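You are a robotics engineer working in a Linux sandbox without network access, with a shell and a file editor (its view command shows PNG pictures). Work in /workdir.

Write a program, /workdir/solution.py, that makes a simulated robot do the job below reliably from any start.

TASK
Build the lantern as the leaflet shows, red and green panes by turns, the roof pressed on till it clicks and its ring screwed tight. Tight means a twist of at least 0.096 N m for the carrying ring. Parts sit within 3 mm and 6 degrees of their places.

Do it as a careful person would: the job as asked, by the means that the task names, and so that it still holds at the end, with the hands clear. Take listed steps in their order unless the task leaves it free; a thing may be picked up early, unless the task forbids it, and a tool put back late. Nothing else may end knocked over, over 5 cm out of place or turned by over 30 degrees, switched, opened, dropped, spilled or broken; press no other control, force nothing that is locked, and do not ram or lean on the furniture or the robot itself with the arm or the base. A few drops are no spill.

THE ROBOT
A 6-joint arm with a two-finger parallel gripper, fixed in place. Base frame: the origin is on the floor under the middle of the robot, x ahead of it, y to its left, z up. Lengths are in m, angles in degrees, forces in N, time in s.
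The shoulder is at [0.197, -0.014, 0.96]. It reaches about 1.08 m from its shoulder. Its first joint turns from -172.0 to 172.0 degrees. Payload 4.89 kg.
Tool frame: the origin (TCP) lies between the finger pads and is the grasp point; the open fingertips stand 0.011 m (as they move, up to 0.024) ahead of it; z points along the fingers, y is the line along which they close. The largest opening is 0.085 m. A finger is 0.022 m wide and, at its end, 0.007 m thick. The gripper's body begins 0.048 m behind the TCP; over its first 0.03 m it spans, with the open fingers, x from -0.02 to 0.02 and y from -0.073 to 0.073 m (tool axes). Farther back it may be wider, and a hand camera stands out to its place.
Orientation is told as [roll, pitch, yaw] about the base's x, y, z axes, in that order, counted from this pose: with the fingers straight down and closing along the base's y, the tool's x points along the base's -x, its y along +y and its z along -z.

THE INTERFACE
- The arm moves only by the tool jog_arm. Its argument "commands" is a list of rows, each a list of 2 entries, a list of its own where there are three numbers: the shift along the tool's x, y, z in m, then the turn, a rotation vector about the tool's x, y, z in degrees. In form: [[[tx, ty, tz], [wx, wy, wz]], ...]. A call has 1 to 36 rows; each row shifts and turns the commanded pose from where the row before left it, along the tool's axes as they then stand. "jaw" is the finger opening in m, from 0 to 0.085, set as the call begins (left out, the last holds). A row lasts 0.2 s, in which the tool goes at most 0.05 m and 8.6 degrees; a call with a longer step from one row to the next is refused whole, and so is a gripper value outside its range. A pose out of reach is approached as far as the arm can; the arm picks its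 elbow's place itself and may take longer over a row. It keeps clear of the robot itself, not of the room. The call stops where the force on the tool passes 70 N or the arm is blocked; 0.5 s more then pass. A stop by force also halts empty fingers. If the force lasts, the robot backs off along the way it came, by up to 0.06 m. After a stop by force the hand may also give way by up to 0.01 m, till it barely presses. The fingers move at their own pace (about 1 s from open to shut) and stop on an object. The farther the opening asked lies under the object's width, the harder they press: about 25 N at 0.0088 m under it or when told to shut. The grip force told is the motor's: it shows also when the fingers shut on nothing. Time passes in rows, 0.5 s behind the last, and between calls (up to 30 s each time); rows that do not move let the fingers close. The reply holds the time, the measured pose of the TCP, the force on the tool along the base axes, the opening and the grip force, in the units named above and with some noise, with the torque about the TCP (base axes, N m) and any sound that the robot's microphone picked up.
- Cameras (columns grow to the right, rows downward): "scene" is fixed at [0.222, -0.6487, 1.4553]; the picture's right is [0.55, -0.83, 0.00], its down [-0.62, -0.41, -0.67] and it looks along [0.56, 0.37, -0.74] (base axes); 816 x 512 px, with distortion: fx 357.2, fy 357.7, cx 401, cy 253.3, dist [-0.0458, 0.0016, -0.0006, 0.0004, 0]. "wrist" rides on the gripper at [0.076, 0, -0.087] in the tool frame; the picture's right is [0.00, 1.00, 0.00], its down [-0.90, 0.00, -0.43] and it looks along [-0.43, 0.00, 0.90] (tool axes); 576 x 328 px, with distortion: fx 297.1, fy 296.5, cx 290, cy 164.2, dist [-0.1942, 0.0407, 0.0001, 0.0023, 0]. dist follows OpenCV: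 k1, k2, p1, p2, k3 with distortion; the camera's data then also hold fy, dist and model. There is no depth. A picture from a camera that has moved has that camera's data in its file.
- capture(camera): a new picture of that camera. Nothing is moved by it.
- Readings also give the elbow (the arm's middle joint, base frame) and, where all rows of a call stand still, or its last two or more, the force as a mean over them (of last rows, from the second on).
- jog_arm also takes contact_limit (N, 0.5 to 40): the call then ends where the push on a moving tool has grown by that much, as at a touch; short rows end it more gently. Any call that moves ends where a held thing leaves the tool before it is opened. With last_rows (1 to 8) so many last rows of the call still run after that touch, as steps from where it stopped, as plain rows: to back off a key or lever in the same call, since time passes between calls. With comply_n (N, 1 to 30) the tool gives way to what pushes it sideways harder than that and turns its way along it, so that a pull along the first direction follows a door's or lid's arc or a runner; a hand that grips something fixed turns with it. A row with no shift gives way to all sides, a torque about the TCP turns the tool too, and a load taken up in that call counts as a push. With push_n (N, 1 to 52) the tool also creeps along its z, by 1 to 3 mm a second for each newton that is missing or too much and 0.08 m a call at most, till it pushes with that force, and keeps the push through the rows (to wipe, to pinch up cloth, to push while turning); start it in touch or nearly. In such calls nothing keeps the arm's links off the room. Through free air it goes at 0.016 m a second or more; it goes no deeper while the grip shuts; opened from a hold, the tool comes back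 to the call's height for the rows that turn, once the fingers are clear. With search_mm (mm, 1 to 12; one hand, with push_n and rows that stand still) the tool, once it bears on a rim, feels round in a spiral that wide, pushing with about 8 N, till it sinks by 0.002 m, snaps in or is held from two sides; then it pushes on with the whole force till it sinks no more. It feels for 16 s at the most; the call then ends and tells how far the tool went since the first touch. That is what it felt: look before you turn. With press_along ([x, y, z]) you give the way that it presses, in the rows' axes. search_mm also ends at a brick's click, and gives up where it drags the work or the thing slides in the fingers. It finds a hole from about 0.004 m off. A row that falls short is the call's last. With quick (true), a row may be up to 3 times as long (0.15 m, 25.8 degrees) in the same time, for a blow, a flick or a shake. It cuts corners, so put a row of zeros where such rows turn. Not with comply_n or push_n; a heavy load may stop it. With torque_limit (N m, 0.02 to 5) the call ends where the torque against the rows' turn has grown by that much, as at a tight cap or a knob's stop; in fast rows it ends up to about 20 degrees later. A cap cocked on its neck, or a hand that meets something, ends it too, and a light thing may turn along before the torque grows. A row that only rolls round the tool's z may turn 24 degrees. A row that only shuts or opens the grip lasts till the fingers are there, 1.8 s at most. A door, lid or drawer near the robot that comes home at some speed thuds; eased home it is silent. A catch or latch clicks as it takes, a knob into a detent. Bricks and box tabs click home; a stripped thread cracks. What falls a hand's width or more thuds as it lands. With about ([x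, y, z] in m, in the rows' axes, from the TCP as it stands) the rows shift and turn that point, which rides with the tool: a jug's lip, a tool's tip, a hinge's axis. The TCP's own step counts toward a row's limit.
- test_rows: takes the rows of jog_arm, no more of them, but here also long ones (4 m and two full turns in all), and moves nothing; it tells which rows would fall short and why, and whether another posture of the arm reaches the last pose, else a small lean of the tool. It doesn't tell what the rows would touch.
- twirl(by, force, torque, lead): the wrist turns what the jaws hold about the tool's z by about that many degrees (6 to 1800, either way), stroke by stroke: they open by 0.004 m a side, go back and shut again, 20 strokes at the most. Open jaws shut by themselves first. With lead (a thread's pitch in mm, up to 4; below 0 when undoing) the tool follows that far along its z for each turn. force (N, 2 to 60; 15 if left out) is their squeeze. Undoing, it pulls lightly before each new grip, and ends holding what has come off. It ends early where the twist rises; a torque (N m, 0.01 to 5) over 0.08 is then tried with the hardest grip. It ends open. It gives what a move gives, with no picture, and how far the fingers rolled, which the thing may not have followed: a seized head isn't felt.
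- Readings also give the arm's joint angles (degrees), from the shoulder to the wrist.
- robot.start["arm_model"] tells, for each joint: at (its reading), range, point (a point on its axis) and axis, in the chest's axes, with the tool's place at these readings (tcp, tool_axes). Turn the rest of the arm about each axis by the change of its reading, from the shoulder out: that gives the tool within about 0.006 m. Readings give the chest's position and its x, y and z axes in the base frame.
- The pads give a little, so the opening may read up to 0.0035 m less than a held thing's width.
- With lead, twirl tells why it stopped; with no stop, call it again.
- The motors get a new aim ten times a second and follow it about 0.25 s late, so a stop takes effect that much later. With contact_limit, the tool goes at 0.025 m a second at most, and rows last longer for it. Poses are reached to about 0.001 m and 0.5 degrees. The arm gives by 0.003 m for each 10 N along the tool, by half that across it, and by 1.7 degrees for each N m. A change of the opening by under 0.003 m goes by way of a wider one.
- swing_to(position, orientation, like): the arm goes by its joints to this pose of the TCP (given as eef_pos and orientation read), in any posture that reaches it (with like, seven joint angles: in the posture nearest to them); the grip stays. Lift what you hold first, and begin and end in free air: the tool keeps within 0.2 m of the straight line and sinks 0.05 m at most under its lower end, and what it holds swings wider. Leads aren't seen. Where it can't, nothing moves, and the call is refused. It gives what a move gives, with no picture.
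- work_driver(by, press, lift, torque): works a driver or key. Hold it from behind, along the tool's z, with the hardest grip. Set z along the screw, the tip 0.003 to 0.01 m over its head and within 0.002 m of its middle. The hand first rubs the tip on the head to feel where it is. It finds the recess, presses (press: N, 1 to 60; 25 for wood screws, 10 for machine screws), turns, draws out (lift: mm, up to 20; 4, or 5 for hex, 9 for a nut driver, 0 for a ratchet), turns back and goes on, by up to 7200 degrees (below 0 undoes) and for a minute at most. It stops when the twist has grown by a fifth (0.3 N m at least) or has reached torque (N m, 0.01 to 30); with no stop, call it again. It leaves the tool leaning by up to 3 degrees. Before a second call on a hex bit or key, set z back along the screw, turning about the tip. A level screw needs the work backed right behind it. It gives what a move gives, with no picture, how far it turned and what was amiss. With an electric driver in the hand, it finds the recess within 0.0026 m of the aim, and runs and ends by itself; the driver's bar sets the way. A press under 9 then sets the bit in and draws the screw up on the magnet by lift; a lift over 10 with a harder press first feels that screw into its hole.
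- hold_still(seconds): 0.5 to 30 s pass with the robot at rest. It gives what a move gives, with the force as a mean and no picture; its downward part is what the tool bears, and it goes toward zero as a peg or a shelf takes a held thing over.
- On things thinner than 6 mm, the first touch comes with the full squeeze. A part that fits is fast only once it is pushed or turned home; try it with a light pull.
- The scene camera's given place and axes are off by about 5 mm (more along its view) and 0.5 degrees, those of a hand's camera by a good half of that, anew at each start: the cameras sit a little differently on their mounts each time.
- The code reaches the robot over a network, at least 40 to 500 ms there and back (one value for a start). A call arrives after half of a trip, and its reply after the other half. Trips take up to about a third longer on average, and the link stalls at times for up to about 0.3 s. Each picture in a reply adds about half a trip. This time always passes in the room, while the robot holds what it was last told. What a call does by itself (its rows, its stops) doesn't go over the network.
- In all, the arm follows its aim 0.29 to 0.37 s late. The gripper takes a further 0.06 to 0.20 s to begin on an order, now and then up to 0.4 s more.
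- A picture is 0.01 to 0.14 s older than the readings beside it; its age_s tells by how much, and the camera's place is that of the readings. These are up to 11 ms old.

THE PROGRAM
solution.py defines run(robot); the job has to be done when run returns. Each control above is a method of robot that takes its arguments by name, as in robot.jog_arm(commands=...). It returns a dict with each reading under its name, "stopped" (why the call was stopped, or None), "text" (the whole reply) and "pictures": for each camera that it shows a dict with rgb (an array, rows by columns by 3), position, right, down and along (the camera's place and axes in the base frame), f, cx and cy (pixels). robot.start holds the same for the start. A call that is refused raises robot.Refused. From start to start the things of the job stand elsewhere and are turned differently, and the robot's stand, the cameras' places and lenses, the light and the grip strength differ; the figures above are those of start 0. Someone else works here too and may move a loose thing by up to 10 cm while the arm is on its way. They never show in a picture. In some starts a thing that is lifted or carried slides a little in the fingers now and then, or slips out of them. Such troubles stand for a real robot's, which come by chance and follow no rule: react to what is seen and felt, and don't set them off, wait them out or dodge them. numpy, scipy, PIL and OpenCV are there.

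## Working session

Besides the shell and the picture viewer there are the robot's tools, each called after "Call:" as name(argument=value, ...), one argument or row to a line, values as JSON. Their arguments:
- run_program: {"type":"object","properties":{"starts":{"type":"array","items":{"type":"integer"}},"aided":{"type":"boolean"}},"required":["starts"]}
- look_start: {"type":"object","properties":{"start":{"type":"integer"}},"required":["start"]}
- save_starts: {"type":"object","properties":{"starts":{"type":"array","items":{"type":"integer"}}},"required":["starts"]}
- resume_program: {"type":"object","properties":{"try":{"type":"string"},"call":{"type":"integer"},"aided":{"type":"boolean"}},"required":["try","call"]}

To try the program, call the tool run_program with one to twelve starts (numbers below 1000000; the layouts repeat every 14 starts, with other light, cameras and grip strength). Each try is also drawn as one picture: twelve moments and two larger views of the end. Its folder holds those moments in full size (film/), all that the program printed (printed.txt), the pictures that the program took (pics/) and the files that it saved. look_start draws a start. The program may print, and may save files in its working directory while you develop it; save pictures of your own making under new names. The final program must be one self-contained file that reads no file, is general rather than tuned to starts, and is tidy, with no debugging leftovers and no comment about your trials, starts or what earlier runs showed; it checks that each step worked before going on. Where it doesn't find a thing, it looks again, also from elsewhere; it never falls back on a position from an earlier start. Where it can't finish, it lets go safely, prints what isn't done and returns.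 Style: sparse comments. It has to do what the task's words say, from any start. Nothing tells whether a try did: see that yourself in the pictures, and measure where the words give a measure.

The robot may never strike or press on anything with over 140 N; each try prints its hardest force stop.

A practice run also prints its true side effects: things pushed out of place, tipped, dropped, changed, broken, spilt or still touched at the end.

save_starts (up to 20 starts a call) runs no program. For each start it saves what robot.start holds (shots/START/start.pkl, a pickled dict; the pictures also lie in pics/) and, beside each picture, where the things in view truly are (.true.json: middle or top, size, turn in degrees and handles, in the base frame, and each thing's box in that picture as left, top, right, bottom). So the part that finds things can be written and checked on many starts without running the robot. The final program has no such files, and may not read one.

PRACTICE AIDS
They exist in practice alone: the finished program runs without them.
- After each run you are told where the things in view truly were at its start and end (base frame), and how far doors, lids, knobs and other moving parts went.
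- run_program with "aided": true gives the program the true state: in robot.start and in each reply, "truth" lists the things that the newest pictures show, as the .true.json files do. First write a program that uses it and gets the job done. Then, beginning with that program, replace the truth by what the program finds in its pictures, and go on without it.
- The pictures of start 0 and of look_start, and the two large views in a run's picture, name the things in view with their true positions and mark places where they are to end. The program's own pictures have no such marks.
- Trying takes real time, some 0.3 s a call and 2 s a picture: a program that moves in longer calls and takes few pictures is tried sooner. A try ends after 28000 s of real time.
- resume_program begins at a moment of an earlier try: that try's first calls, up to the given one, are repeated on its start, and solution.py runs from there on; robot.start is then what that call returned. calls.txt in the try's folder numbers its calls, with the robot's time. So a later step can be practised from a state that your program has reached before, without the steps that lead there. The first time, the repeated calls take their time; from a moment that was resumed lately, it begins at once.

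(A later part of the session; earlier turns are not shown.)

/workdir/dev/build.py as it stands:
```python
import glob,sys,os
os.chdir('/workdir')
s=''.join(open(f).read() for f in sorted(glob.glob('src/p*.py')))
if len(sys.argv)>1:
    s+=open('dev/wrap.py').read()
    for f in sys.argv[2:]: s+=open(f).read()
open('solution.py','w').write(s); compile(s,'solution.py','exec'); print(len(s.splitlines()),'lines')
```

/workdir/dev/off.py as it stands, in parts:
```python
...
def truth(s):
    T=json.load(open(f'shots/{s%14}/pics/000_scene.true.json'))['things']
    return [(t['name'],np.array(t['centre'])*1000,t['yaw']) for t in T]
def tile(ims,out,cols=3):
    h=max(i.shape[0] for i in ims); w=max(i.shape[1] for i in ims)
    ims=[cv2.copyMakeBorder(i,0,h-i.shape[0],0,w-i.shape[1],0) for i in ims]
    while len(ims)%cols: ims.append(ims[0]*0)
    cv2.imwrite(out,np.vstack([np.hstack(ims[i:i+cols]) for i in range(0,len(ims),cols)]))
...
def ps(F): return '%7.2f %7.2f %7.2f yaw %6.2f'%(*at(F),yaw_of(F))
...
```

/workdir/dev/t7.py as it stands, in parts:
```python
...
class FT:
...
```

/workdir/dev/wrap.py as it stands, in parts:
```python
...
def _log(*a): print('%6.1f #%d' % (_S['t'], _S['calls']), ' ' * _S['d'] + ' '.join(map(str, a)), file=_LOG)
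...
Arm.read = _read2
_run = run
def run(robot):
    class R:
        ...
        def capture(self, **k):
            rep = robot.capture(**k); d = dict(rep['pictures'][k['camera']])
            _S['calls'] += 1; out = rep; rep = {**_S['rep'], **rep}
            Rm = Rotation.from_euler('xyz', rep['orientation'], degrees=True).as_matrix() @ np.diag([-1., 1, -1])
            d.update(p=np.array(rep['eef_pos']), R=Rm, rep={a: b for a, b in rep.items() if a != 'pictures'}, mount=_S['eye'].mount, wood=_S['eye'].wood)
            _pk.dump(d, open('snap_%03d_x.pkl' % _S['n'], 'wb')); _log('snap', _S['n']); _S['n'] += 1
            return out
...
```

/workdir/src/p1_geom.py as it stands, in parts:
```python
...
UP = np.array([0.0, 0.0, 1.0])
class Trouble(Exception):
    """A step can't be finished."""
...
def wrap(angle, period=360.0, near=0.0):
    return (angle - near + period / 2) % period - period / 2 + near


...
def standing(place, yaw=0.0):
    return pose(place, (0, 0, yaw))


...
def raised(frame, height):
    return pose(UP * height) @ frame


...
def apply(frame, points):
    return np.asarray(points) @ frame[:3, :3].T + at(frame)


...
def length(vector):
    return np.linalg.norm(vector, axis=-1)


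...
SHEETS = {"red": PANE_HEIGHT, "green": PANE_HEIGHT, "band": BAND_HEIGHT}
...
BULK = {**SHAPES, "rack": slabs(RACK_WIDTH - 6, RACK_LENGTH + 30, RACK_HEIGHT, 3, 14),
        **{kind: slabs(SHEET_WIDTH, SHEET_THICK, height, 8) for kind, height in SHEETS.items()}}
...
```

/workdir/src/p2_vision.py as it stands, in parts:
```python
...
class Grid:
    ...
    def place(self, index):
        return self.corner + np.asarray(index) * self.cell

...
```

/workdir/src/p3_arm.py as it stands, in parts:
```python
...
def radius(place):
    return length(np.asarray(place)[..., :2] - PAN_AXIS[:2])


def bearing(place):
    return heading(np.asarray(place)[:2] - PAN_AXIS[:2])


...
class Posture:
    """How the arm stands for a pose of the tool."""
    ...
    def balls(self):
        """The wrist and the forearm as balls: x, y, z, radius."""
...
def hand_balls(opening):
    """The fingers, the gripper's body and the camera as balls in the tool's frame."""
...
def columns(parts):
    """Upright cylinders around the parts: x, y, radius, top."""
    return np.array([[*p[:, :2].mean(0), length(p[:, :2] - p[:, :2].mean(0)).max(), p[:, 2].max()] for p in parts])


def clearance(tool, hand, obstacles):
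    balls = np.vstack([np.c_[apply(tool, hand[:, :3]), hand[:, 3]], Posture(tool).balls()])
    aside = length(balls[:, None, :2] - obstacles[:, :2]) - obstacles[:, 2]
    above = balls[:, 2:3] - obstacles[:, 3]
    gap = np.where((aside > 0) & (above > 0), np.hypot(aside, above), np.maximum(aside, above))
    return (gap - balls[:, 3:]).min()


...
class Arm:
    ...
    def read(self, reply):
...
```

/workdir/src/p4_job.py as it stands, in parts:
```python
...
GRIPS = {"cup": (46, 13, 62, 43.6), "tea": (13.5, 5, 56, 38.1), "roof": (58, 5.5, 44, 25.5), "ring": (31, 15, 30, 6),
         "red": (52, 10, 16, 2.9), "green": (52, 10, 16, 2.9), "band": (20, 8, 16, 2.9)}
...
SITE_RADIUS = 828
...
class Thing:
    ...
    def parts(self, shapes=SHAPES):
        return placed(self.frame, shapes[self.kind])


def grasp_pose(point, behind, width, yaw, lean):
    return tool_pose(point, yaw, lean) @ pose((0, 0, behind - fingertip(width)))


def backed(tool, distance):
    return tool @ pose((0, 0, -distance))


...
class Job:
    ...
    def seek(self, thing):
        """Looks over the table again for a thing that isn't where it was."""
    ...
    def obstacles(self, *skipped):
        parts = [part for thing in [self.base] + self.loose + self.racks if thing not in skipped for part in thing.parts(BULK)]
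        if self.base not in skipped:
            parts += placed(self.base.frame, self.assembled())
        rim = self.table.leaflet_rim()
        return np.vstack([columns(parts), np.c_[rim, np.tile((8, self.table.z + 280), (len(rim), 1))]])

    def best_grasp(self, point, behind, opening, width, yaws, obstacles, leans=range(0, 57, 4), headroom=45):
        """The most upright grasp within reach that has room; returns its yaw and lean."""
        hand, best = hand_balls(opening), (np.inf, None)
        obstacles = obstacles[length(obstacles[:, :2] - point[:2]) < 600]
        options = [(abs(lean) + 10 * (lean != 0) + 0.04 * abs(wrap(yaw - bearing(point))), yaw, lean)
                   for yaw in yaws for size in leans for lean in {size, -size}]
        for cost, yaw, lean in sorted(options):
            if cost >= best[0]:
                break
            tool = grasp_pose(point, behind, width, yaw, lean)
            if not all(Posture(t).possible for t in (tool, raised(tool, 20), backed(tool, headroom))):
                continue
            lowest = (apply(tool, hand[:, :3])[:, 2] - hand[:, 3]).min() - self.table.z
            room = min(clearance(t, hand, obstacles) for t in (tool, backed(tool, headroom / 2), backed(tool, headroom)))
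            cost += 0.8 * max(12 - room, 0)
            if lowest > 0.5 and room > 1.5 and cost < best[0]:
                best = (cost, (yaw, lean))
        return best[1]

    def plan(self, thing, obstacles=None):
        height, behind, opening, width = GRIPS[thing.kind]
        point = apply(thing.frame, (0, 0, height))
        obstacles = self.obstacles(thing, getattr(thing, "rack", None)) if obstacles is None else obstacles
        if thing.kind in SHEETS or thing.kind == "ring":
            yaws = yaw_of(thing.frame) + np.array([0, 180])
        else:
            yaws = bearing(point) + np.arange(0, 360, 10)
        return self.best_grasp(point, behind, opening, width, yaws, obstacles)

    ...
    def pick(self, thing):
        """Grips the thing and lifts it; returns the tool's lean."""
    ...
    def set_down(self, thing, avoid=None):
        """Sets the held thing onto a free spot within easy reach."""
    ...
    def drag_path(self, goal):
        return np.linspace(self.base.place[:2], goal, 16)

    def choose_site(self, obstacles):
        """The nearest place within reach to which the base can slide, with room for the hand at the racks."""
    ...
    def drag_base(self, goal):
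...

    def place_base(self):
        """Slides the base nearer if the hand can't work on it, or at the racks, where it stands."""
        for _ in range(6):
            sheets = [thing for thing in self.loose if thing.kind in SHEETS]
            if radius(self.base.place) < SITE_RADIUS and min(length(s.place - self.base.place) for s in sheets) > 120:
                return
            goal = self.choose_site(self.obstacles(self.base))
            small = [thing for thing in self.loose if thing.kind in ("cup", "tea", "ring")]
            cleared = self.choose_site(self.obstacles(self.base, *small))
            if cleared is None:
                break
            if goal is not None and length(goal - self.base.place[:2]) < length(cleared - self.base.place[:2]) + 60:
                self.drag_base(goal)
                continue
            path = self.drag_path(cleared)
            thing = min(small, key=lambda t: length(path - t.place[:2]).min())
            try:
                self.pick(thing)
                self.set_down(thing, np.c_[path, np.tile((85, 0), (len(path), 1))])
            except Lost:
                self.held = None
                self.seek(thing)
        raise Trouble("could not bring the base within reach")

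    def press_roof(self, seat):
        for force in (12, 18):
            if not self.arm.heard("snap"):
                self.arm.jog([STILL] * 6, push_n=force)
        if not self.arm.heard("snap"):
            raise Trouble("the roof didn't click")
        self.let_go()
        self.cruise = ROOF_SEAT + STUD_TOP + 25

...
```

View /workdir/runs/013_start0/film.png

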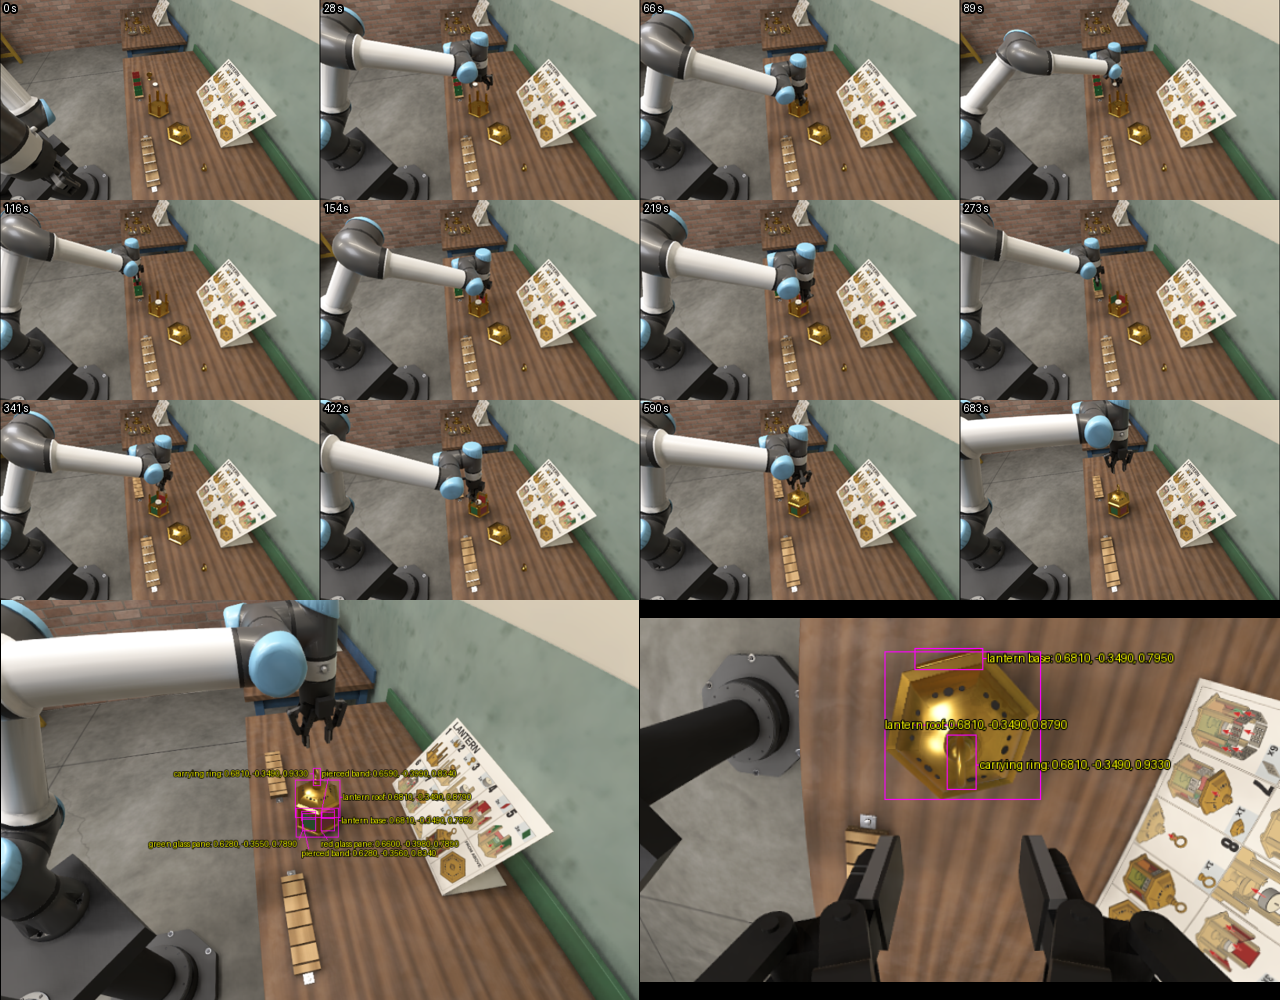

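```bash
cd /workdir; wc runs/013_start0/log.txt; cut -c1-190 runs/013_start0/log.txt | head -130
```

```text
  503  5020 34533 runs/013_start0/log.txt
   0.0 #0 >survey 
   0.0 #0  >sweep 0
   3.5 #2   snap 0
   5.8 #4   snap 1
   8.0 #6   snap 2
  10.2 #8   snap 3
  12.4 #10   snap 4
  14.6 #12   snap 5
  17.0 #14   snap 6
  19.6 #16   snap 7
  19.6 #16  sweep  -> .. 
  19.6 #16  >take_stock ..
  19.6 #16   >detect base@<0.0 0.0 0.0 y0.0 t0.0>,..,()
  19.6 #16    search ..,..,..,747.00,[ 0 10 20 30 40 50],.. -> (0.90,<675.8 -348.2 747.0 y10.0 t0.0>) 
  19.6 #16    refine ..,..,<675.8 -348.2 747.0 y10.0 t0.0>,.. -> (<683.3 -348.3 736.4 y7.5 t0.0>,[0.94 0.92 0.93 0.91 0.98 0.94 0.97 0.77]) d<7.3 -1.5 -10.6 y-2.5 t0.0>
  19.6 #16    refine ..,..,<683.3 -348.3 736.4 y7.5 t0.0>,..,brass,.. -> (<683.3 -348.4 736.4 y7.5 t0.0>,[0.94 0.93 0.93 0.91 0.98 0.94 0.97 0.77]) d<-0.0 -0.0 0.0 y0.0 t0.0>
  19.6 #16   detect  -> True 
  19.6 #16   >detect roof@<0.0 0.0 0.0 y0.0 t0.0>,..,(base@<683.3 -348.4 736.4 y7.5 t0.0>)
  19.6 #16    search ..,..,..,736.44,[ 0 10 20 30 40 50],.. -> (0.95,<603.8 -540.2 736.4 y10.0 t0.0>) 
  19.6 #16    refine ..,(..,..,..,..),<603.8 -540.2 736.4 y10.0 t0.0>,..,brass,.. -> (<603.1 -540.4 736.4 y7.1 t0.0>,[0.57 0.77 0.59 0.9  0.   0.85 0.82 0.9 ]) d<-0.8 -0.1 0.0 y-2.9 t0.0>
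  19.6 #16   detect  -> True 
  19.6 #16   >detect cup@<0.0 0.0 0.0 y0.0 t0.0>,..,(base@<683.3 -348.4 736.4 y7.5 t0.0>,roof@<603.1 -540.4 736.4 y7.1 t0.0>)
  19.6 #16    search ..,..,..,736.44,[0],.. -> (0.92,<903.8 -123.2 736.4 y0.0 t0.0>) 
  19.6 #16    refine ..,(..,..,..),<903.8 -123.2 736.4 y0.0 t0.0>,..,brass,.. -> (<900.8 -123.1 736.4 y0.0 t0.0>,[0.   0.77 0.75 0.67 0.82 0.85 0.82 0.  ]) d<-3.0 0.1 0.0 y0.0 t0.0>
  19.6 #16   detect  -> True 
  19.6 #16   >detect ring@<0.0 0.0 0.0 y0.0 t0.0>,..,(base@<683.3 -348.4 736.4 y7.5 t0.0>,roof@<603.1 -540.4 736.4 y7.1 t0.0>,cup@<900.8 -123.1 736.4 y0.0 t0.0>)
  19.6 #16    search ..,..,..,736.44,[  0  30  60  90 120 150],.. -> (0.49,<498.8 -729.2 736.4 y30.0 t0.0>) 
  19.6 #16    refine ..,..,<498.8 -729.2 736.4 y30.0 t0.0>,..,brass,.. -> (<498.8 -730.5 736.4 y40.4 t0.0>,[0.73 0.25 0.58 0.   0.   0.35 0.7  0.82]) d<-0.7 -1.2 0.0 y10.4 t0.0>
  19.6 #16   detect  -> True 
  19.6 #16   >detect tea@<0.0 0.0 0.0 y0.0 t0.0>,..,(base@<683.3 -348.4 736.4 y7.5 t0.0>,roof@<603.1 -540.4 736.4 y7.1 t0.0>,cup@<900.8 -123.1 736.4 y0.0 t0.0>,ring@<498.8 -730.5 736.4 y40.4
  19.6 #16    search ..,..,..,736.44,[0],.. -> (0.92,<861.8 -204.2 736.4 y0.0 t0.0>) 
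  19.6 #16    refine ..,(..),<861.8 -204.2 736.4 y0.0 t0.0>,..,white,.. -> (<861.2 -203.5 736.4 y0.0 t0.0>,[0.   1.   1.   0.75 1.   1.   1.   0.  ]) d<-0.6 0.7 0.0 y0.0 t0.0>
  19.6 #16   detect  -> True 
  19.6 #16   >detect rack@<0.0 0.0 0.0 y0.0 t0.0>,..,..,glass,..,..
  19.6 #16    search ..,..,..,736.44,..,.. -> (0.64,<774.8 -105.2 736.4 y-225.0 t0.0>) 
  19.6 #16    refine ..,(..),<774.8 -105.2 736.4 y-225.0 t0.0>,..,pale,.. -> (<774.9 -104.1 736.4 y-224.7 t0.0>,[0.   0.51 0.83 0.72 0.65 0.58 0.   0.  ]) d<0.7 -0.8 0.0 y0.3 t0.0>
  19.6 #16   detect  -> True 
  19.6 #16   >detect rack@<0.0 0.0 0.0 y0.0 t0.0>,..,..,None,None,..
  19.6 #16    search ..,..,..,736.44,..,.. -> (0.88,<390.8 -492.2 736.4 y-225.0 t0.0>) 
  19.6 #16    refine ..,(..),<390.8 -492.2 736.4 y-225.0 t0.0>,..,pale,.. -> (<391.3 -489.4 736.4 y-225.1 t0.0>,[0.95 0.86 0.85 0.   0.   0.   0.   0.  ]) d<1.6 -2.3 0.0 y-0.1 t0.0>
  19.6 #16   detect  -> True 
  19.6 #16 >place_base 
  19.6 #16 >calibrate 
  19.6 #16  >measure_base 
  28.4 #18   snap 8
  32.1 #20   snap 9
  35.5 #22   snap 10
  39.0 #24   snap 11
  42.7 #26   snap 12
  42.7 #26   refine ..,..,<683.3 -348.4 736.4 y7.5 t0.0>,.. -> (<680.8 -348.7 739.8 y7.4 t0.0>,[0.83 0.9  0.96 0.91 0.74]) d<-2.5 -0.1 3.3 y-0.1 t0.0>
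  42.7 #26  refine ..,(..),<774.9 -104.1 739.8 y-224.7 t0.0>,..,pale,.. -> (<771.3 -105.1 739.8 y-224.7 t0.0>,[0.   0.37 0.83 0.55 0.64 0.56 0.   0.  ]) d<1.9 3.2 0.0 y0.0 t0.0>
  42.7 #26  refine ..,(..),<391.3 -489.4 739.8 y-225.1 t0.0>,..,pale,.. -> (<388.6 -488.2 739.8 y-225.2 t0.0>,[0.82 0.8  0.72 0.   0.   0.   0.   0.  ]) d<2.8 1.1 0.0 y-0.0 t0.0>
  42.7 #26  refine ..,(..,..,..,..),<603.1 -540.4 739.8 y7.1 t0.0>,..,brass,.. -> (<599.5 -539.2 739.8 y7.1 t0.0>,[0.53 0.77 0.58 0.8  0.   0.64 0.81 0.9 ]) d<-3.3 1.6 0.0 y0.0 t0.0>
  42.7 #26  refine ..,(..,..,..),<900.8 -123.1 739.8 y0.0 t0.0>,..,brass,.. -> (<896.4 -123.8 739.8 y0.0 t0.0>,[0.   0.75 0.7  0.59 0.65 0.88 0.76 0.  ]) d<-4.4 -0.7 0.0 y0.0 t0.0>
  42.7 #26  refine ..,..,<498.8 -730.5 739.8 y40.4 t0.0>,..,brass,.. -> (<495.6 -728.5 739.8 y41.0 t0.0>,[0.62 0.2  0.55 0.   0.   0.35 0.71 0.84]) d<-1.1 3.6 0.0 y0.6 t0.0>
  42.7 #26  refine ..,(..),<861.2 -203.5 739.8 y0.0 t0.0>,..,white,.. -> (<857.1 -204.1 739.8 y0.0 t0.0>,[0.   1.   1.   0.75 1.   1.   1.   0.  ]) d<-4.1 -0.6 0.0 y0.0 t0.0>
  42.7 #26 >install cup,<0.0 0.0 18.0 y0.0 t0.0>,[ 90 150 210 270 330 390],28.00
  42.7 #26  >take cup@<896.4 -123.8 739.8 y0.0 t0.0>
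  42.7 #26   >pick cup@<896.4 -123.8 739.8 y0.0 t0.0>
  42.7 #26    plan cup@<896.4 -123.8 739.8 y0.0 t0.0> -> (-8.42,0) 
  48.2 #27    >sight cup@<896.4 -123.8 739.8 y0.0 t0.0>
  48.2 #28     snap 13
  48.2 #28     refine (.),(..,..,..),<896.4 -123.8 739.8 y0.0 t0.0>,..,brass,.. -> (<898.3 -125.2 739.8 y0.0 t0.0>,[0.88]) d<1.9 -1.4 0.0 y0.0 t0.0>
  48.2 #28    sight  -> True 
  51.8 #31    settle <898.3 -125.2 816.4 y-8.4 t0.0> -> None miss[ 0.07 -0.21 -0.12]
  54.1 #32    feel [ 0. -0. -1.],((22,3)),5 -> False <897.4 -124.2 794.2 y-8.2 t0.2> F[-0.7 -0.5  0.4]
  55.2 #33    settle <898.3 -125.2 794.4 y-8.4 t0.0> -> None miss[0.27 0.09 0.28]
  57.5 #34    grip  -> 43.90 
  59.0 #35   pick  -> 0 
  60.5 #36  >check_hold 
  60.5 #37   snap 14
  60.5 #37   refine (.),(..,..,..),<898.8 -124.9 875.8 y-8.5 t0.1>,..,brass -> (<899.1 -124.8 876.9 y-8.5 t0.1>,[0.92]) d<0.3 0.2 1.1 y0.0 t0.0>
  60.5 #37  >bring <0.0 0.0 18.0 y0.0 t0.0>,[ 90 150 210 270 330 390],10.00
  64.6 #39   snap 15
  64.6 #39    refine (.),..,<680.8 -348.7 739.8 y7.4 t0.0>,..,brass,(5,3,2,2) -> (<680.6 -348.8 739.8 y7.4 t0.0>,[0.82]) d<-0.2 0.0 0.0 y0.0 t0.0>
  64.6 #39   base_stayed  -> True 
  64.6 #39  bring  -> <680.8 -348.7 757.8 y-22.6 t0.0> 
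  64.6 #39  >lower_into <680.8 -348.7 757.8 y-22.6 t0.0>,10.00,4
  72.3 #46   settle <681.1 -348.9 828.2 y-22.6 t0.2>,54.44 -> None miss[0.49 0.5  1.39]
  76.2 #48   feel [-0. -0. -1.],((12,2),(0,5),(8.00,2)),4 -> True <681.0 -348.5 812.4 y-22.5 t0.2> F[1.1 0.5 0. ]
  76.2 #48  lower_into  -> 0.21 
  79.4 #50 >install tea,<0.0 0.0 61.0 y0.0 t0.0>,[ 90 150 210 270 330 390],68.20
  79.4 #50  >take tea@<857.1 -204.1 739.8 y0.0 t0.0>
  79.4 #50   >pick tea@<857.1 -204.1 739.8 y0.0 t0.0>
  79.4 #50    plan tea@<857.1 -204.1 739.8 y0.0 t0.0> -> (-14.36,0) 
  82.2 #51    >sight tea@<857.1 -204.1 739.8 y0.0 t0.0>
  82.2 #52     snap 16
  82.2 #52     refine (.),(..),<857.1 -204.1 739.8 y0.0 t0.0>,..,white,.. -> (<858.8 -205.1 739.8 y0.0 t0.0>,[0.93]) d<1.6 -1.1 0.0 y0.0 t0.0>
  82.2 #52    sight  -> True 
  85.7 #55    settle <858.8 -205.1 792.6 y-14.4 t0.0> -> None miss[ 0.29 -0.02 -0.58]
  88.0 #56    feel [ 0. -0. -1.],((22,3)),5 -> False <858.0 -204.1 771.9 y-14.4 t0.1> F[ 0.8  0.2 -0.2]
  89.1 #57    settle <858.8 -205.1 770.6 y-14.4 t0.0> -> None miss[ 0.39 -0.12 -0.28]
  91.0 #58    grip  -> 37.60 
  92.5 #59   pick  -> 0 
  94.0 #60  >check_hold 
  94.0 #61   snap 17
  94.0 #61   refine (.),(..),<858.2 -204.0 874.1 y-14.4 t0.0>,..,white -> (<858.3 -204.0 874.4 y-14.4 t0.0>,[0.35]) d<0.1 0.0 0.3 y0.0 t0.0>
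  94.0 #61  >bring <0.0 0.0 61.0 y0.0 t0.0>,[ 90 150 210 270 330 390],7.20
  97.2 #63   snap 18
  97.2 #63    refine (.),..,<680.8 -348.7 739.8 y7.4 t0.0>,..,brass,(5,3,2,2) -> (<680.7 -348.9 739.8 y7.5 t0.0>,[0.86]) d<-0.1 -0.1 0.0 y0.1 t0.0>
  97.2 #63   base_stayed  -> True 
  97.2 #63  bring  -> <680.8 -348.7 800.8 y-22.6 t0.0> 
  97.2 #63  >lower_into <680.8 -348.7 800.8 y-22.6 t0.0>,7.20,4
  99.4 #65   settle <680.4 -348.6 845.3 y-22.6 t0.1>,31.35 -> None miss[-0.39 -0.12  0.5 ]
 103.1 #67   feel [-0. -0. -1.],((12,2),(0,5),(5.20,2)),4 -> True <681.0 -349.0 831.9 y-22.7 t0.1> F[-0.1  0.3  0.5]
 103.1 #67  lower_into  -> -0.20 
 106.1 #69 >install red,<53.6 0.0 18.0 y90.0 t0.0>,(0,180),110.00
 106.1 #69  >take red@<757.2 -119.3 747.8 y-224.7 t0.0>
 106.1 #69   >pick red@<757.2 -119.3 747.8 y-224.7 t0.0>
 106.1 #69    plan red@<757.2 -119.3 747.8 y-224.7 t0.0> -> (-44.68,0) 
 108.6 #70    >sight red@<757.2 -119.3 747.8 y-224.7 t0.0>
 108.6 #71     snap 19
 108.6 #71     sight_sheet <757.2 -119.3 747.8 y-224.7 t0.0>,62.00,red -> (<756.6 -120.5 747.8 y-224.7 t0.0>,1.00) d[-0.4   1.25  0.  ]
 108.6 #71    sight  -> True 
 113.3 #75    settle <756.6 -120.5 835.6 y-44.7 t0.0> -> None miss[-0.72 -0.59  0.01]
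 115.6 #76    feel [ 0. -0. -1.],((22,3)),5 -> False <758.3 -120.7 814.8 y-44.9 t0.2> F[-0.6  0.2 -0.9]
 116.7 #77    settle <756.6 -120.5 813.6 y-44.7 t0.0> -> None miss[-0.32 -0.19  0.61]
 118.4 #78    grip  -> 2.80 
 119.9 #79   pick  -> 0 
 119.9 #79  >bring <53.6 0.0 18.0 y90.0 t0.0>,(0,180),92.00
 123.8 #80   >check_hold 
 123.8 #81    snap 20
 123.8 #81    sight_sheet <734.4 -342.0 871.1 y-82.3 t0.4>,62.00,red -> (<734.4 -342.2 872.3 y-82.3 t0.4>,1.00) d[0.2  0.   1.25]
 123.8 #82   snap 21
 123.8 #82    refine (.),..,<680.8 -348.7 739.8 y7.4 t0.0>,..,brass,(5,3,2,2) -> (<680.1 -349.0 739.8 y7.7 t0.0>,[0.94]) d<-0.6 -0.2 0.0 y0.3 t0.0>
 123.8 #82   base_stayed  -> False 
 123.8 #82   >measure_base 
 127.9 #84    snap 22
 133.4 #86    snap 23
 138.4 #88    snap 24
```

```bash
cd /workdir; sed -n '130,$p' runs/013_start0/log.txt | grep -v -E "snap [0-9]|>sight|>take|>pick| pick |sight  ->|>check_hold|>bring|bring  ->|>lower_into| plan " | cut -c1-170 | sed 's/ t0\.[0-9]>/>/g' | awk 'NR<60 || NR>130'
```

```text
 138.4 #88    refine (.,.,.),..,<680.8 -348.7 739.8 y7.4>,.. -> (<680.7 -348.7 739.8 y7.3>,[0.84 0.96 0.72]) d<-0.1 0.1 0.0 y-0.0>
 145.4 #90    sight_sheet <734.3 -342.0 868.4 y-82.3>,62.00,red -> (<734.3 -342.2 865.2 y-82.3>,1.00) d[ 0.2   0.   -3.25]
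 145.4 #91    refine (.),..,<680.7 -348.7 739.8 y7.3>,..,brass,(5,3,2,2) -> (<680.5 -348.7 739.8 y7.6>,[0.93]) d<-0.2 0.0 0.0 y0.3>
 145.4 #91   base_stayed  -> True 
 147.8 #93   settle <733.9 -342.0 923.0 y-82.7>,67.25 -> None miss[-0.1   0.02 -0.1 ]
 155.2 #95   feel [-0. -0. -1.],((12,2),(80.00,5),(10.00,2)),4 -> True <733.8 -341.8 826.0 y-82.8> F[-0.5  0.1 -0.2]
 155.2 #95  lower_into  -> 1.00 
 158.0 #97 >install red,<-26.8 46.5 18.0 y-150.0>,(0,180),110.00
 160.7 #99     sight_sheet <813.5 -62.4 747.8 y-224.7>,62.00,red -> (<813.1 -63.9 747.8 y-224.7>,1.00) d[-0.8   1.25  0.  ]
 165.3 #103    settle <813.1 -63.9 835.6 y-44.7> -> None miss[0.07 0.01 0.81]
 167.6 #104    feel [ 0. -0. -1.],((22,3)),5 -> False <813.6 -63.6 814.0 y-44.6> F[-0.9 -0.1 -0.1]
 167.6 #104    settle <813.1 -63.9 813.6 y-44.7> -> None miss[-0.43 -0.29 -0.39]
 169.3 #105    grip  -> 2.80 
 175.6 #108    sight_sheet <648.2 -306.4 871.1 y37.2>,62.00,red -> (<648.1 -306.4 863.8 y37.2>,1.00) d[ 0.    0.   -7.25]
 175.6 #109    refine (.),..,<680.7 -348.7 739.8 y7.3>,..,brass,(5,3,2,2) -> (<680.7 -348.7 739.8 y7.5>,[0.96]) d<0.0 -0.0 0.0 y0.2>
 175.6 #109   base_stayed  -> True 
 176.8 #110   settle <648.2 -306.0 928.4 y37.3>,72.60 -> None miss[ 0.19  0.2  -0.15]
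 183.9 #112   feel [-0. -0. -1.],((12,2),(80.00,5),(10.00,2)),4 -> True <648.1 -306.0 831.5 y37.2> F[ 0.5 -0.6  0.7]
 183.9 #112  lower_into  -> 1.15 
 187.0 #114 >install red,<-26.8 -46.5 18.0 y-30.0>,(0,180),110.00
 190.8 #116     sight_sheet <841.6 -34.0 747.8 y-224.7>,62.00,red -> (<841.6 -35.4 747.8 y-224.7>,1.00) d[-1.  1.  0.]
 193.2 #118    settle <841.6 -35.4 835.6 y-44.7> -> None miss[-0.14  0.19  0.81]
 195.6 #119    feel [ 0. -0. -1.],((22,3)),5 -> False <842.1 -34.4 812.2 y-44.7> F[-0.6  0.6  0.1]
 196.7 #120    settle <841.6 -35.4 813.6 y-44.7> -> None miss[-0.24  0.19  0.31]
 198.4 #121    grip  -> 2.90 
 205.0 #124    sight_sheet <660.4 -398.3 871.1 y-22.9>,62.00,red -> (<660.4 -398.3 871.3 y-22.9>,1.00) d[-0.   -0.    0.25]
 205.0 #125    refine (.),..,<680.7 -348.7 739.8 y7.3>,..,brass,(5,3,2,2) -> (<680.3 -348.8 739.8 y7.4>,[0.96]) d<-0.3 -0.1 0.0 y0.1>
 205.0 #125   base_stayed  -> True 
 207.5 #127   settle <660.3 -398.3 921.2 y-22.7>,65.45 -> None miss[ 0.06 -0.21 -0.  ]
 215.8 #130   feel [-0. -0. -1.],((12,2),(80.00,5),(10.00,2)),4 -> True <660.1 -397.9 823.3 y-22.8> F[-0.1 -0.9  0.8]
 215.8 #130  lower_into  -> 0.10 
 218.8 #132 >install green,<26.8 46.5 18.0 y-210.0>,(0,180),110.00
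 221.3 #134     sight_sheet <700.9 -176.2 747.8 y-224.7>,62.00,green -> (<700.2 -176.9 747.8 y-224.7>,1.00) d[0. 1. 0.]
 223.7 #136    settle <700.2 -176.9 835.6 y-44.7> -> None miss[ 0.1  -0.39 -0.59]
 226.0 #137    feel [ 0. -0. -1.],((22,3)),5 -> False <700.8 -175.3 814.9 y-44.5> F[-0.1  0.7 -0.5]
 227.1 #138    settle <700.2 -176.9 813.6 y-44.7> -> None miss[-0.3  -0.19 -0.19]
 229.4 #139    grip  -> 2.60 
 230.9 #140   !pick Lost it slipped out of the fingers
 230.9 #140  !take Lost it slipped out of the fingers
 232.6 #142     sight_sheet <700.2 -176.9 747.8 y-44.6>,62.00,green -> (<701.5 -178.5 747.8 y-44.6>,1.00) d[ 2.   -0.25  0.  ]
 237.2 #146    settle <701.5 -178.5 835.6 y-44.6> -> None miss[-0.61 -0.77 -0.39]
 239.5 #147    feel [ 0. -0. -1.],((22,3)),5 -> False <701.0 -178.0 813.9 y-44.5> F[0.  0.  0.3]
 239.5 #147    settle <701.5 -178.5 813.6 y-44.6> -> None miss[ 0.59 -0.37 -0.29]
 241.3 #148    grip  -> 2.80 
 246.2 #151    sight_sheet <700.5 -300.7 870.3 y-23.0>,62.00,green -> (<700.5 -300.7 870.3 y-23.0>,1.00) d[ 0. -0.  0.]
 246.2 #152    refine (.),..,<680.7 -348.7 739.8 y7.3>,..,brass,(5,3,2,2) -> (<680.8 -349.1 739.8 y7.5>,[0.97]) d<0.0 -0.4 0.0 y0.2>
 246.2 #152   base_stayed  -> True 
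 253.2 #158   settle <700.8 -298.9 922.0 y-22.7>,66.25 -> None miss[ 0.27  0.08 -0.2 ]
 260.6 #160   feel [-0. -0. -1.],((12,2),(80.00,5),(10.00,2)),4 -> True <701.2 -298.7 824.1 y-22.5> F[ 0.5 -0.5  0.2]
 260.6 #160  lower_into  -> 0.10 
 263.4 #162 >install green,<-53.6 0.0 18.0 y-90.0>,(0,180),110.00
 265.5 #164     sight_sheet <729.1 -147.7 747.8 y-224.7>,62.00,green -> (<728.5 -148.9 747.8 y-224.7>,1.00) d[-0.4   1.25  0.  ]
 266.8 #165    settle <728.5 -148.9 835.6 y-44.7> -> None miss[-0.09 -0.48  0.11]
 269.1 #166    feel [ 0. -0. -1.],((22,3)),5 -> False <729.0 -147.8 814.8 y-44.9> F[ 0.4 -0.2 -0.4]
 270.2 #167    settle <728.5 -148.9 813.6 y-44.7> -> None miss[ 0.51 -0.58 -0.39]
 271.9 #168    grip  -> 2.70 
 277.3 #171    sight_sheet <626.3 -356.9 868.9 y-82.4>,62.00,green -> (<626.2 -356.7 868.9 y-82.4>,1.00) d[-0.2  0.   0. ]
 277.3 #172    refine (.),..,<680.7 -348.7 739.8 y7.3>,..,brass,(5,3,2,2) -> (<680.4 -348.6 739.8 y7.6>,[0.97]) d<-0.2 0.1 0.0 y0.3>
 277.3 #172   base_stayed  -> True 
 452.4 #282   base_stayed  -> True 
 458.1 #287   settle <660.4 -398.4 891.2 y-22.7>,35.45 -> None miss[-0.26 -0.3   0.2 ]
 462.8 #289   feel [-0. -0. -1.],((12,2),(18.00,5),(10.00,2)),4 -> True <660.4 -398.8 855.2 y-22.7> F[-0.5  0.3 -0.3]
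 462.8 #289  lower_into  -> 0.00 
 465.4 #291 >install band,<26.8 -46.5 80.0 y30.0>,(0,180),110.00
 468.9 #293     sight_sheet <317.7 -558.7 747.8 y-225.2>,28.00,grey -> (<318.3 -559.0 747.8 y-225.2>,0.97) d[-0.6  -0.25  0.  ]
 473.5 #297    settle <318.3 -559.0 805.6 y-45.2> -> None miss[0.14 0.92 0.61]
 475.8 #298    feel [ 0. -0. -1.],((22,3)),5 -> False <318.1 -559.5 782.8 y-44.9> F[-0.5  0.2 -0.6]
 475.8 #298    settle <318.3 -559.0 783.6 y-45.2> -> None miss[0.14 0.52 0.81]
 477.5 #299    grip  -> 3.00 
 481.0 #301   ** stopped in row 7: the held thing left the tool {} <327.4 -555.6 909.6 y-43.0> w0.1
 481.0 #301  !bring Lost it slipped out of the fingers
 482.7 #303     sight_sheet <318.3 -559.0 747.8 y-45.0>,28.00,grey -> (<319.9 -560.2 747.8 y-45.0>,0.94) d[2.   0.25 0.  ]
 486.4 #306    settle <319.9 -560.2 805.6 y-45.0> -> None miss[-0.19  0.06  0.31]
 488.7 #307    feel [ 0. -0. -1.],((22,3)),5 -> False <321.0 -559.7 783.3 y-44.9> F[0.4 0.8 1. ]
 489.8 #308    settle <319.9 -560.2 783.6 y-45.0> -> None miss[0.31 0.56 0.11]
 491.5 #309    grip  -> 2.80 
 498.3 #312    sight_sheet <712.7 -392.0 869.2 y37.2>,28.00,grey -> (<712.9 -391.9 869.4 y37.2>,0.27) d[ 0.2  -0.    0.25]
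 498.3 #313    refine (.),..,<680.7 -348.7 739.8 y7.3>,..,brass,(5,3,2,2) -> (<680.5 -349.1 739.8 y7.3>,[0.5]) d<-0.2 -0.4 0.0 y0.0>
 498.3 #313   base_stayed  -> True 
 502.9 #317   settle <713.3 -391.3 891.4 y37.3>,35.65 -> None miss[-0.04  0.15 -0.9 ]
 507.6 #319   feel [-0. -0. -1.],((12,2),(18.00,5),(10.00,2)),4 -> False <713.4 -391.9 855.3 y37.2> F[0.2 0.8 3.7]
 507.6 #319  lower_into  -> -0.10 
 510.7 #321 >install roof,<0.0 0.0 102.0 y0.0>,[  0  60 120 180 240 300],110.00
 515.0 #323     refine (.),(..,..,..,..),<599.5 -539.2 739.8 y7.1>,..,brass,.. -> (<600.0 -539.6 739.8 y7.1>,[0.8]) d<0.5 -0.5 0.0 y-0.1>
 516.2 #324    settle <600.0 -539.6 837.8 y-45.0> -> None miss[0.36 0.15 0.29]
 518.5 #325    feel [ 0. -0. -1.],((22,3)),5 -> False <601.3 -540.1 815.9 y-45.1> F[ 0.3 -0.4  0.5]
 519.6 #326    settle <600.0 -539.6 815.8 y-45.0> -> None miss[ 0.06  0.25 -0.41]
 521.3 #327    grip  -> 25.50 
 524.3 #330   refine (.),(..,..,..,..),<598.7 -538.1 873.3 y7.1>,..,brass -> (<598.9 -538.2 874.0 y7.1>,[0.89]) d<0.2 -0.1 0.7 y0.0>
 528.7 #332   settle <680.7 -348.7 932.2 y-44.8>,76.45 -> None miss[-0.38 -0.13 -0.  ]
 531.1 #333    ** stopped in row 9: the force on the tool changed by as much as was asked {'heard': 'snap'} <680.5 -348.6 917.9 y-44.5> w25.5
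 532.4 #334   feel [-0. -0. -1.],((12,2),(0,5),(6.00,2)),4 -> True <680.6 -348.6 917.9 y-44.5> F[ 0.5  0.2 -2.8]
 532.4 #334  lower_into  -> -0.30 
 532.4 #334  >press_roof <680.7 -348.7 841.8 y7.3>
 535.8 #336 >install ring,<0.0 0.0 172.4 y0.0>,..,175.50
 540.8 #338     refine (.),..,<495.6 -728.5 739.8 y41.0>,..,brass,.. -> (<495.8 -729.5 739.8 y40.6>,[0.97]) d<-0.4 -0.8 0.0 y-0.4>
 543.2 #340    settle <495.8 -729.5 801.7 y-139.4> -> None miss[-0.07  0.25 -0.  ]
 545.5 #341    feel [-0. -0. -1.],((22,3)),5 -> False <496.0 -729.3 779.2 y-139.2> F[-0.3 -0.1  0.3]
 545.5 #341    settle <495.8 -729.5 779.7 y-139.4> -> None miss[-0.19 -0.17  0.5 ]
 547.4 #342    grip  -> 6.00 
 551.0 #345   refine (.),..,<494.0 -730.4 940.6 y-139.2>,..,brass -> (<494.2 -730.3 941.9 y-139.2>,[1.]) d<-0.2 0.1 1.4 y-0.0>
 559.9 #348   settle <680.6 -348.7 961.6 y47.3>,40.39 -> None miss[ 0.05 -0.39  0.64]
 562.9 #350   feel [-0. -0. -1.],((12,2),(0,5),(1.10,2)),4 -> True <680.9 -348.6 953.0 y47.3> F[ 1.8 -0.1  0.3]
 562.9 #350  lower_into  -> 0.45 
 562.9 #350  >screw_ring <680.7 -348.7 912.2 y47.3>
 577.0 #356   settle <680.0 -349.3 952.6 y47.3> -> None miss[0.05 0.1  0.3 ]
 592.8 #363   settle <680.0 -349.3 952.1 y47.3> -> None miss[0.35 1.05 0.2 ]
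 608.6 #370   settle <680.0 -349.3 951.6 y47.3> -> None miss[ 0.33  0.18 -0.  ]
 621.0 #374   settle <680.0 -349.3 951.1 y47.3> -> None miss[ 0.05  0.15 -0.5 ]
 633.6 #378   settle <680.0 -349.3 950.6 y47.3> -> None miss[ 0.1  0.4 -0.8]
 649.4 #385   settle <680.0 -349.3 950.1 y47.3> -> None miss[0.08 0.62 0.2 ]
 661.8 #389   settle <680.0 -349.3 949.6 y47.3> -> None miss[ 0.05  0.3  -0.9 ]
 670.1 #391   ** stopped in row 30: the torque grew by the amount asked {} <680.4 -349.4 950.2 y-123.3> w9.1
 671.6 #392   grip  -> 5.90 
 678.3 #399   mean_twist  -> 0.16 
 682.6 #402 END real 582 s, cpu 10 mount [0.38 1.38 3.45]
```

```bash
cd /workdir; cat > dev/t8.py <<'E'
src=open('/workdir/dev/t7.py').read().split('for st in range(14):')[0]; exec(src)
def mk(st):
    j=Job.__new__(Job); j.table=FT(); j.loose=[]; j.racks=[]; j.built=[]; j.held=None
    for n,c,y in truth(st):
        k={'lantern base':'base','lantern roof':'roof','candle cup':'cup','tea light':'tea','pierced band':'band'}.get(n,n.split()[0])
        t=Thing(k,standing([c[0],c[1],748 if k in SHEETS else 740],y))
        if k=='base': j.base=t
        else: j.loose.append(t)
    for ks in (('red','green'),('band',)):
        ss=[t for t in j.loose if t.kind in ks]; r=Thing('rack',standing(np.mean([t.place for t in ss],0)-8*UP,-45)); j.racks.append(r)
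        for t in ss: t.rack=r
    j.table.edge=min((t.place[0]-t.place[1])/2**.5 for t in j.loose+[j.base])-90
    return j
if __name__=='__main__':
  for st in range(14):
    j=mk(st); print(st,' '.join(f'{t.kind}:{radius(t.place):.0f}' for t in [j.base]+j.loose if t.kind in('base','cup','tea','roof')), 'red',max(radius(t.place) for t in j.loose if t.kind=='red').round())
  j=mk(3); cup=[t for t in j.loose if t.kind=='cup'][0]
  for t in [j.base]+j.loose: print(t.kind,ps(t.frame))
  h,b,o,w=GRIPS['cup']; p=apply(cup.frame,(0,0,h)); ob=j.obstacles(cup); hand=hand_balls(o)
  for b in (13,8):
   for lean in range(44,77,6):
    best=min(((Posture(grasp_pose(p,b,w,bearing(p)+dy,lean)).stretch,dy) for dy in range(-60,61,5)))
    tool=grasp_pose(p,b,w,bearing(p)+best[1],lean)
    print(b,lean,np.round(best,1),'low',(apply(tool,hand[:,:3])[:,2]-hand[:,3]).min().round()-740,'arm low',Posture(tool).balls()[:,2].min().round()-46-740,'room',clearance(tool,hand,ob).round(),clearance(tool,hand,j.obstacles(cup,j.base)).round())
E
python3 dev/t8.py
```

```text
0 base:712 cup:847 tea:825 roof:764 red 782.0
1 base:824 cup:949 tea:1008 roof:803 red 924.0
2 base:980 cup:929 tea:864 roof:877 red 924.0
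3 base:867 cup:1066 tea:933 roof:878 red 958.0
4 base:845 cup:852 tea:509 roof:825 red 817.0
5 base:878 cup:762 tea:919 roof:827 red 961.0
6 base:763 cup:965 tea:925 roof:790 red 888.0
7 base:750 cup:893 tea:997 roof:851 red 924.0
8 base:773 cup:887 tea:663 roof:778 red 853.0
9 base:722 cup:938 tea:886 roof:814 red 961.0
10 base:607 cup:843 tea:742 roof:760 red 782.0
11 base:775 cup:716 tea:979 roof:829 red 859.0
12 base:705 cup:909 tea:904 roof:780 red 961.0
13 base:766 cup:865 tea:955 roof:782 red 853.0
base  867.00 -318.00  740.00 yaw -238.00
red 1018.00    0.00  748.00 yaw -45.00
red  990.00  -28.00  748.00 yaw -45.00
green  962.00  -57.00  748.00 yaw -45.00
red  933.00  -85.00  748.00 yaw -45.00
green  905.00 -113.00  748.00 yaw -45.00
green  877.00 -141.00  748.00 yaw -45.00
band  636.00 -382.00  748.00 yaw -45.00
band  608.00 -410.00  748.00 yaw -45.00
band  580.00 -438.00  748.00 yaw -45.00
band  552.00 -467.00  748.00 yaw -45.00
band  523.00 -495.00  748.00 yaw -45.00
band  495.00 -523.00  748.00 yaw -45.00
cup 1119.00 -122.00  740.00 yaw  23.00
tea  976.00 -178.00  740.00 yaw -237.00
roof  729.00 -568.00  740.00 yaw -129.00
13 44 [811.9   0. ] low 28.0 arm low 111.0 room 3.0 3.0
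13 50 [803.9   5. ] low 15.0 arm low 86.0 room 2.0 11.0
13 56 [799.8   0. ] low 2.0 arm low 58.0 room -11.0 -11.0
13 62 [799.7   0. ] low -10.0 arm low 30.0 room -29.0 -29.0
13 68 [803.7   0. ] low -23.0 arm low 1.0 room -28.0 -28.0
13 74 [811.5   0. ] low -35.0 arm low -27.0 room -43.0 -43.0
8 44 [808.1   0. ] low 32.0 arm low 115.0 room 1.0 1.0
8 50 [799.7   0. ] low 18.0 arm low 88.0 room -0.0 -0.0
8 56 [795.3   0. ] low 5.0 arm low 60.0 room -7.0 -7.0
8 62 [794.9   0. ] low -8.0 arm low 32.0 room -24.0 -24.0
8 68 [798.7   0. ] low -21.0 arm low 3.0 room -24.0 -24.0
8 74 [806.4   0. ] low -33.0 arm low -26.0 room -40.0 -40.0
```

```bash
cd /workdir; cat > dev/t9.py <<'E'
exec(open('/workdir/dev/t8.py').read().split("if __name__")[0])
j=mk(3); cup=[t for t in j.loose if t.kind=='cup'][0]
h,b,o,w=GRIPS['cup']; p=apply(cup.frame,(0,0,h)); hand=hand_balls(o)
for lean in (40,44,48,52):
  for dy in (-10,0,10):
    tool=grasp_pose(p,b,w,bearing(p)+dy,lean)
    r=sorted((clearance(tool,hand,columns(t.parts(BULK))).round(),t.kind) for t in [j.base]+j.loose if t is not cup)[:3]
    print(lean,dy,[round(Posture(t).stretch) for t in (tool,raised(tool,20),backed(tool,45))],[(float(a),k) for a,k in r],Posture(tool).chain[1:] if dy==0 else '')
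E
python3 dev/t9.py; python3 dev/lay.py 2>&1 | tail -3; ls -t v | head -3
```

```text
40 -10 [822, 822, 793] [(-8.0, 'green'), (6.0, 'red'), (19.0, 'red')] 
40 0 [819, 818, 789] [(3.0, 'green'), (14.0, 'red'), (27.0, 'red')] [array([ 958.96, -103.56,  977.99]), array([884.66, -83.53, 914.13]), array([ 849.78, -212.91,  914.13])]
40 10 [820, 820, 791] [(20.0, 'red'), (22.0, 'green'), (24.0, 'base')] 
44 -10 [815, 814, 783] [(-9.0, 'green'), (6.0, 'red'), (18.0, 'red')] 
44 0 [812, 811, 778] [(3.0, 'green'), (12.0, 'red'), (20.0, 'base')] [array([ 946.04, -102.07,  966.29]), array([876.25, -83.1 , 897.23]), array([ 841.09, -212.4 ,  897.23])]
44 10 [813, 812, 780] [(11.0, 'base'), (18.0, 'red'), (22.0, 'green')] 
48 -10 [810, 808, 775] [(-10.0, 'green'), (5.0, 'red'), (17.0, 'red')] 
48 0 [806, 804, 770] [(2.0, 'green'), (11.0, 'base'), (11.0, 'red')] [array([ 933.97, -100.68,  953.7 ]), array([869.02, -82.88, 879.78]), array([ 833.59, -212.11,  879.78])]
48 10 [807, 806, 772] [(0.0, 'base'), (16.0, 'tea'), (18.0, 'red')] 
52 -10 [806, 804, 768] [(-10.0, 'green'), (5.0, 'red'), (6.0, 'green')] 
52 0 [802, 800, 763] [(2.0, 'green'), (6.0, 'green'), (8.0, 'base')] [array([922.8, -99.4, 940.3]), array([863.02, -82.88, 861.86]), array([ 827.32, -212.04,  861.86])]
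52 10 [803, 801, 765] [(-5.0, 'base'), (8.0, 'green'), (10.0, 'tea')] 
{'candle cup', 'lantern roof', 'red glass pane', 'lantern base', 'pierced band', 'green glass pane', 'tea light'}
a.png
band.png
lass.png
```

```bash
cd /workdir; python3 - <<'E'
p='src/p4_job.py'; s=open(p).read()
s=s.replace("yaws = bearing(point) + np.arange(0, 360, 10)","yaws = bearing(point) + np.arange(0, 360, 10 if radius(point) < 980 else 5)")
s=s.replace("leans=range(0, 57, 4)","leans=range(0, 58, 3)")
old=s[s.index("    def place_base(self):"):s.index("    def press_roof")]
new='''    def place_base(self):
        """Slides the base nearer if the hand can't work on it, or at the racks, where it stands."""
        for _ in range(8):
            sheets = [thing for thing in self.loose if thing.kind in SHEETS]
            if radius(self.base.place) < SITE_RADIUS and min(length(s.place - self.base.place) for s in sheets) > 120:
                return
            small = [thing for thing in self.loose if thing.kind in ("cup", "tea", "ring")]
            goal = self.choose_site(self.obstacles(self.base, *small))
            if goal is None:
                break
            path = self.drag_path(goal)
            first = [thing for thing in small if length(path - thing.place[:2]).min() < 110 or radius(thing.place) > 920]
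            first = [thing for thing in sorted(first, key=lambda t: radius(t.place)) if self.plan(thing)]
            if not first:
                self.drag_base(goal)
                continue
            try:
                self.pick(first[0])
                self.set_down(first[0], np.c_[path, np.tile((85, 0), (len(path), 1))])
            except Lost:
                self.held = None
                self.seek(first[0])
        raise Trouble("could not bring the base within reach")

'''
s=s.replace(old,new)
open(p,'w').write(s)
p='dev/wrap.py'; s=open(p).read()
s=s.replace("            _S['calls'] += 1; out = rep;","            _truth(rep.get('truth') or []); _S['calls'] += 1; out = rep;")
s=s.replace("_run = run\n",'''def _truth(ts):
    for t in ts:
        n = t['name']; c = np.array(t['centre']) * 1000; sheet = 'pane' in n or 'band' in n
        old = _S['truth'].setdefault(n, [])
        if not sheet: del old[:-1]
        if not any(length(c - o) < 1.8 and abs(t['tilt'] - ot) < 3 for o, ot in old):
            if not sheet or t['tilt'] > 2 or not any(abs(c[2] - z) < 1.1 for z in (779, 762)): _log('TRUTH', n, c, 'yaw', t['yaw'], 'tilt', t['tilt'])
            old.append((c, t['tilt']))
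_run = run
''')
open(p,'w').write(s)
E
cat > dev/sh.sh <<'E'
#!/bin/bash
# short view of a run's log: sh.sh RUN [level]
f=/workdir/runs/$1/log.txt
if [ "$2" = "" ]; then grep -E "\*\*|!|END|>seek|>measure_base|>drag|>set_down|>change_slot|Trace|Error|Not done|>install|>right|>recover" $f | cut -c1-170 | sed 's/ t0\.[0-9]>/>/g; s/>install \([a-z]*\).*/>\1/' | awk '{ if ($3 ~ /^>(cup|tea|red|green|band|roof|ring)$/) printf "%s@%d ", $3, $1; else printf "\n%s\n", $0 }' | grep -v '^$'
else awk -v a=$2 -v b=${3:-1e9} '$1>=a && $1<=b' $f | grep -v -E ">sight|>take|sight  ->|>check_hold|>bring|>lower_into" | cut -c1-190 | sed 's/ t0\.[0-9]>/>/g; s/refine .*-> (/refine (/; s/sight_sheet .*-> (/sheet (/; s/settle .*None/settle/'; fi
E
chmod +x dev/sh.sh; python3 dev/build.py dev
```

```text
1304 lines
```

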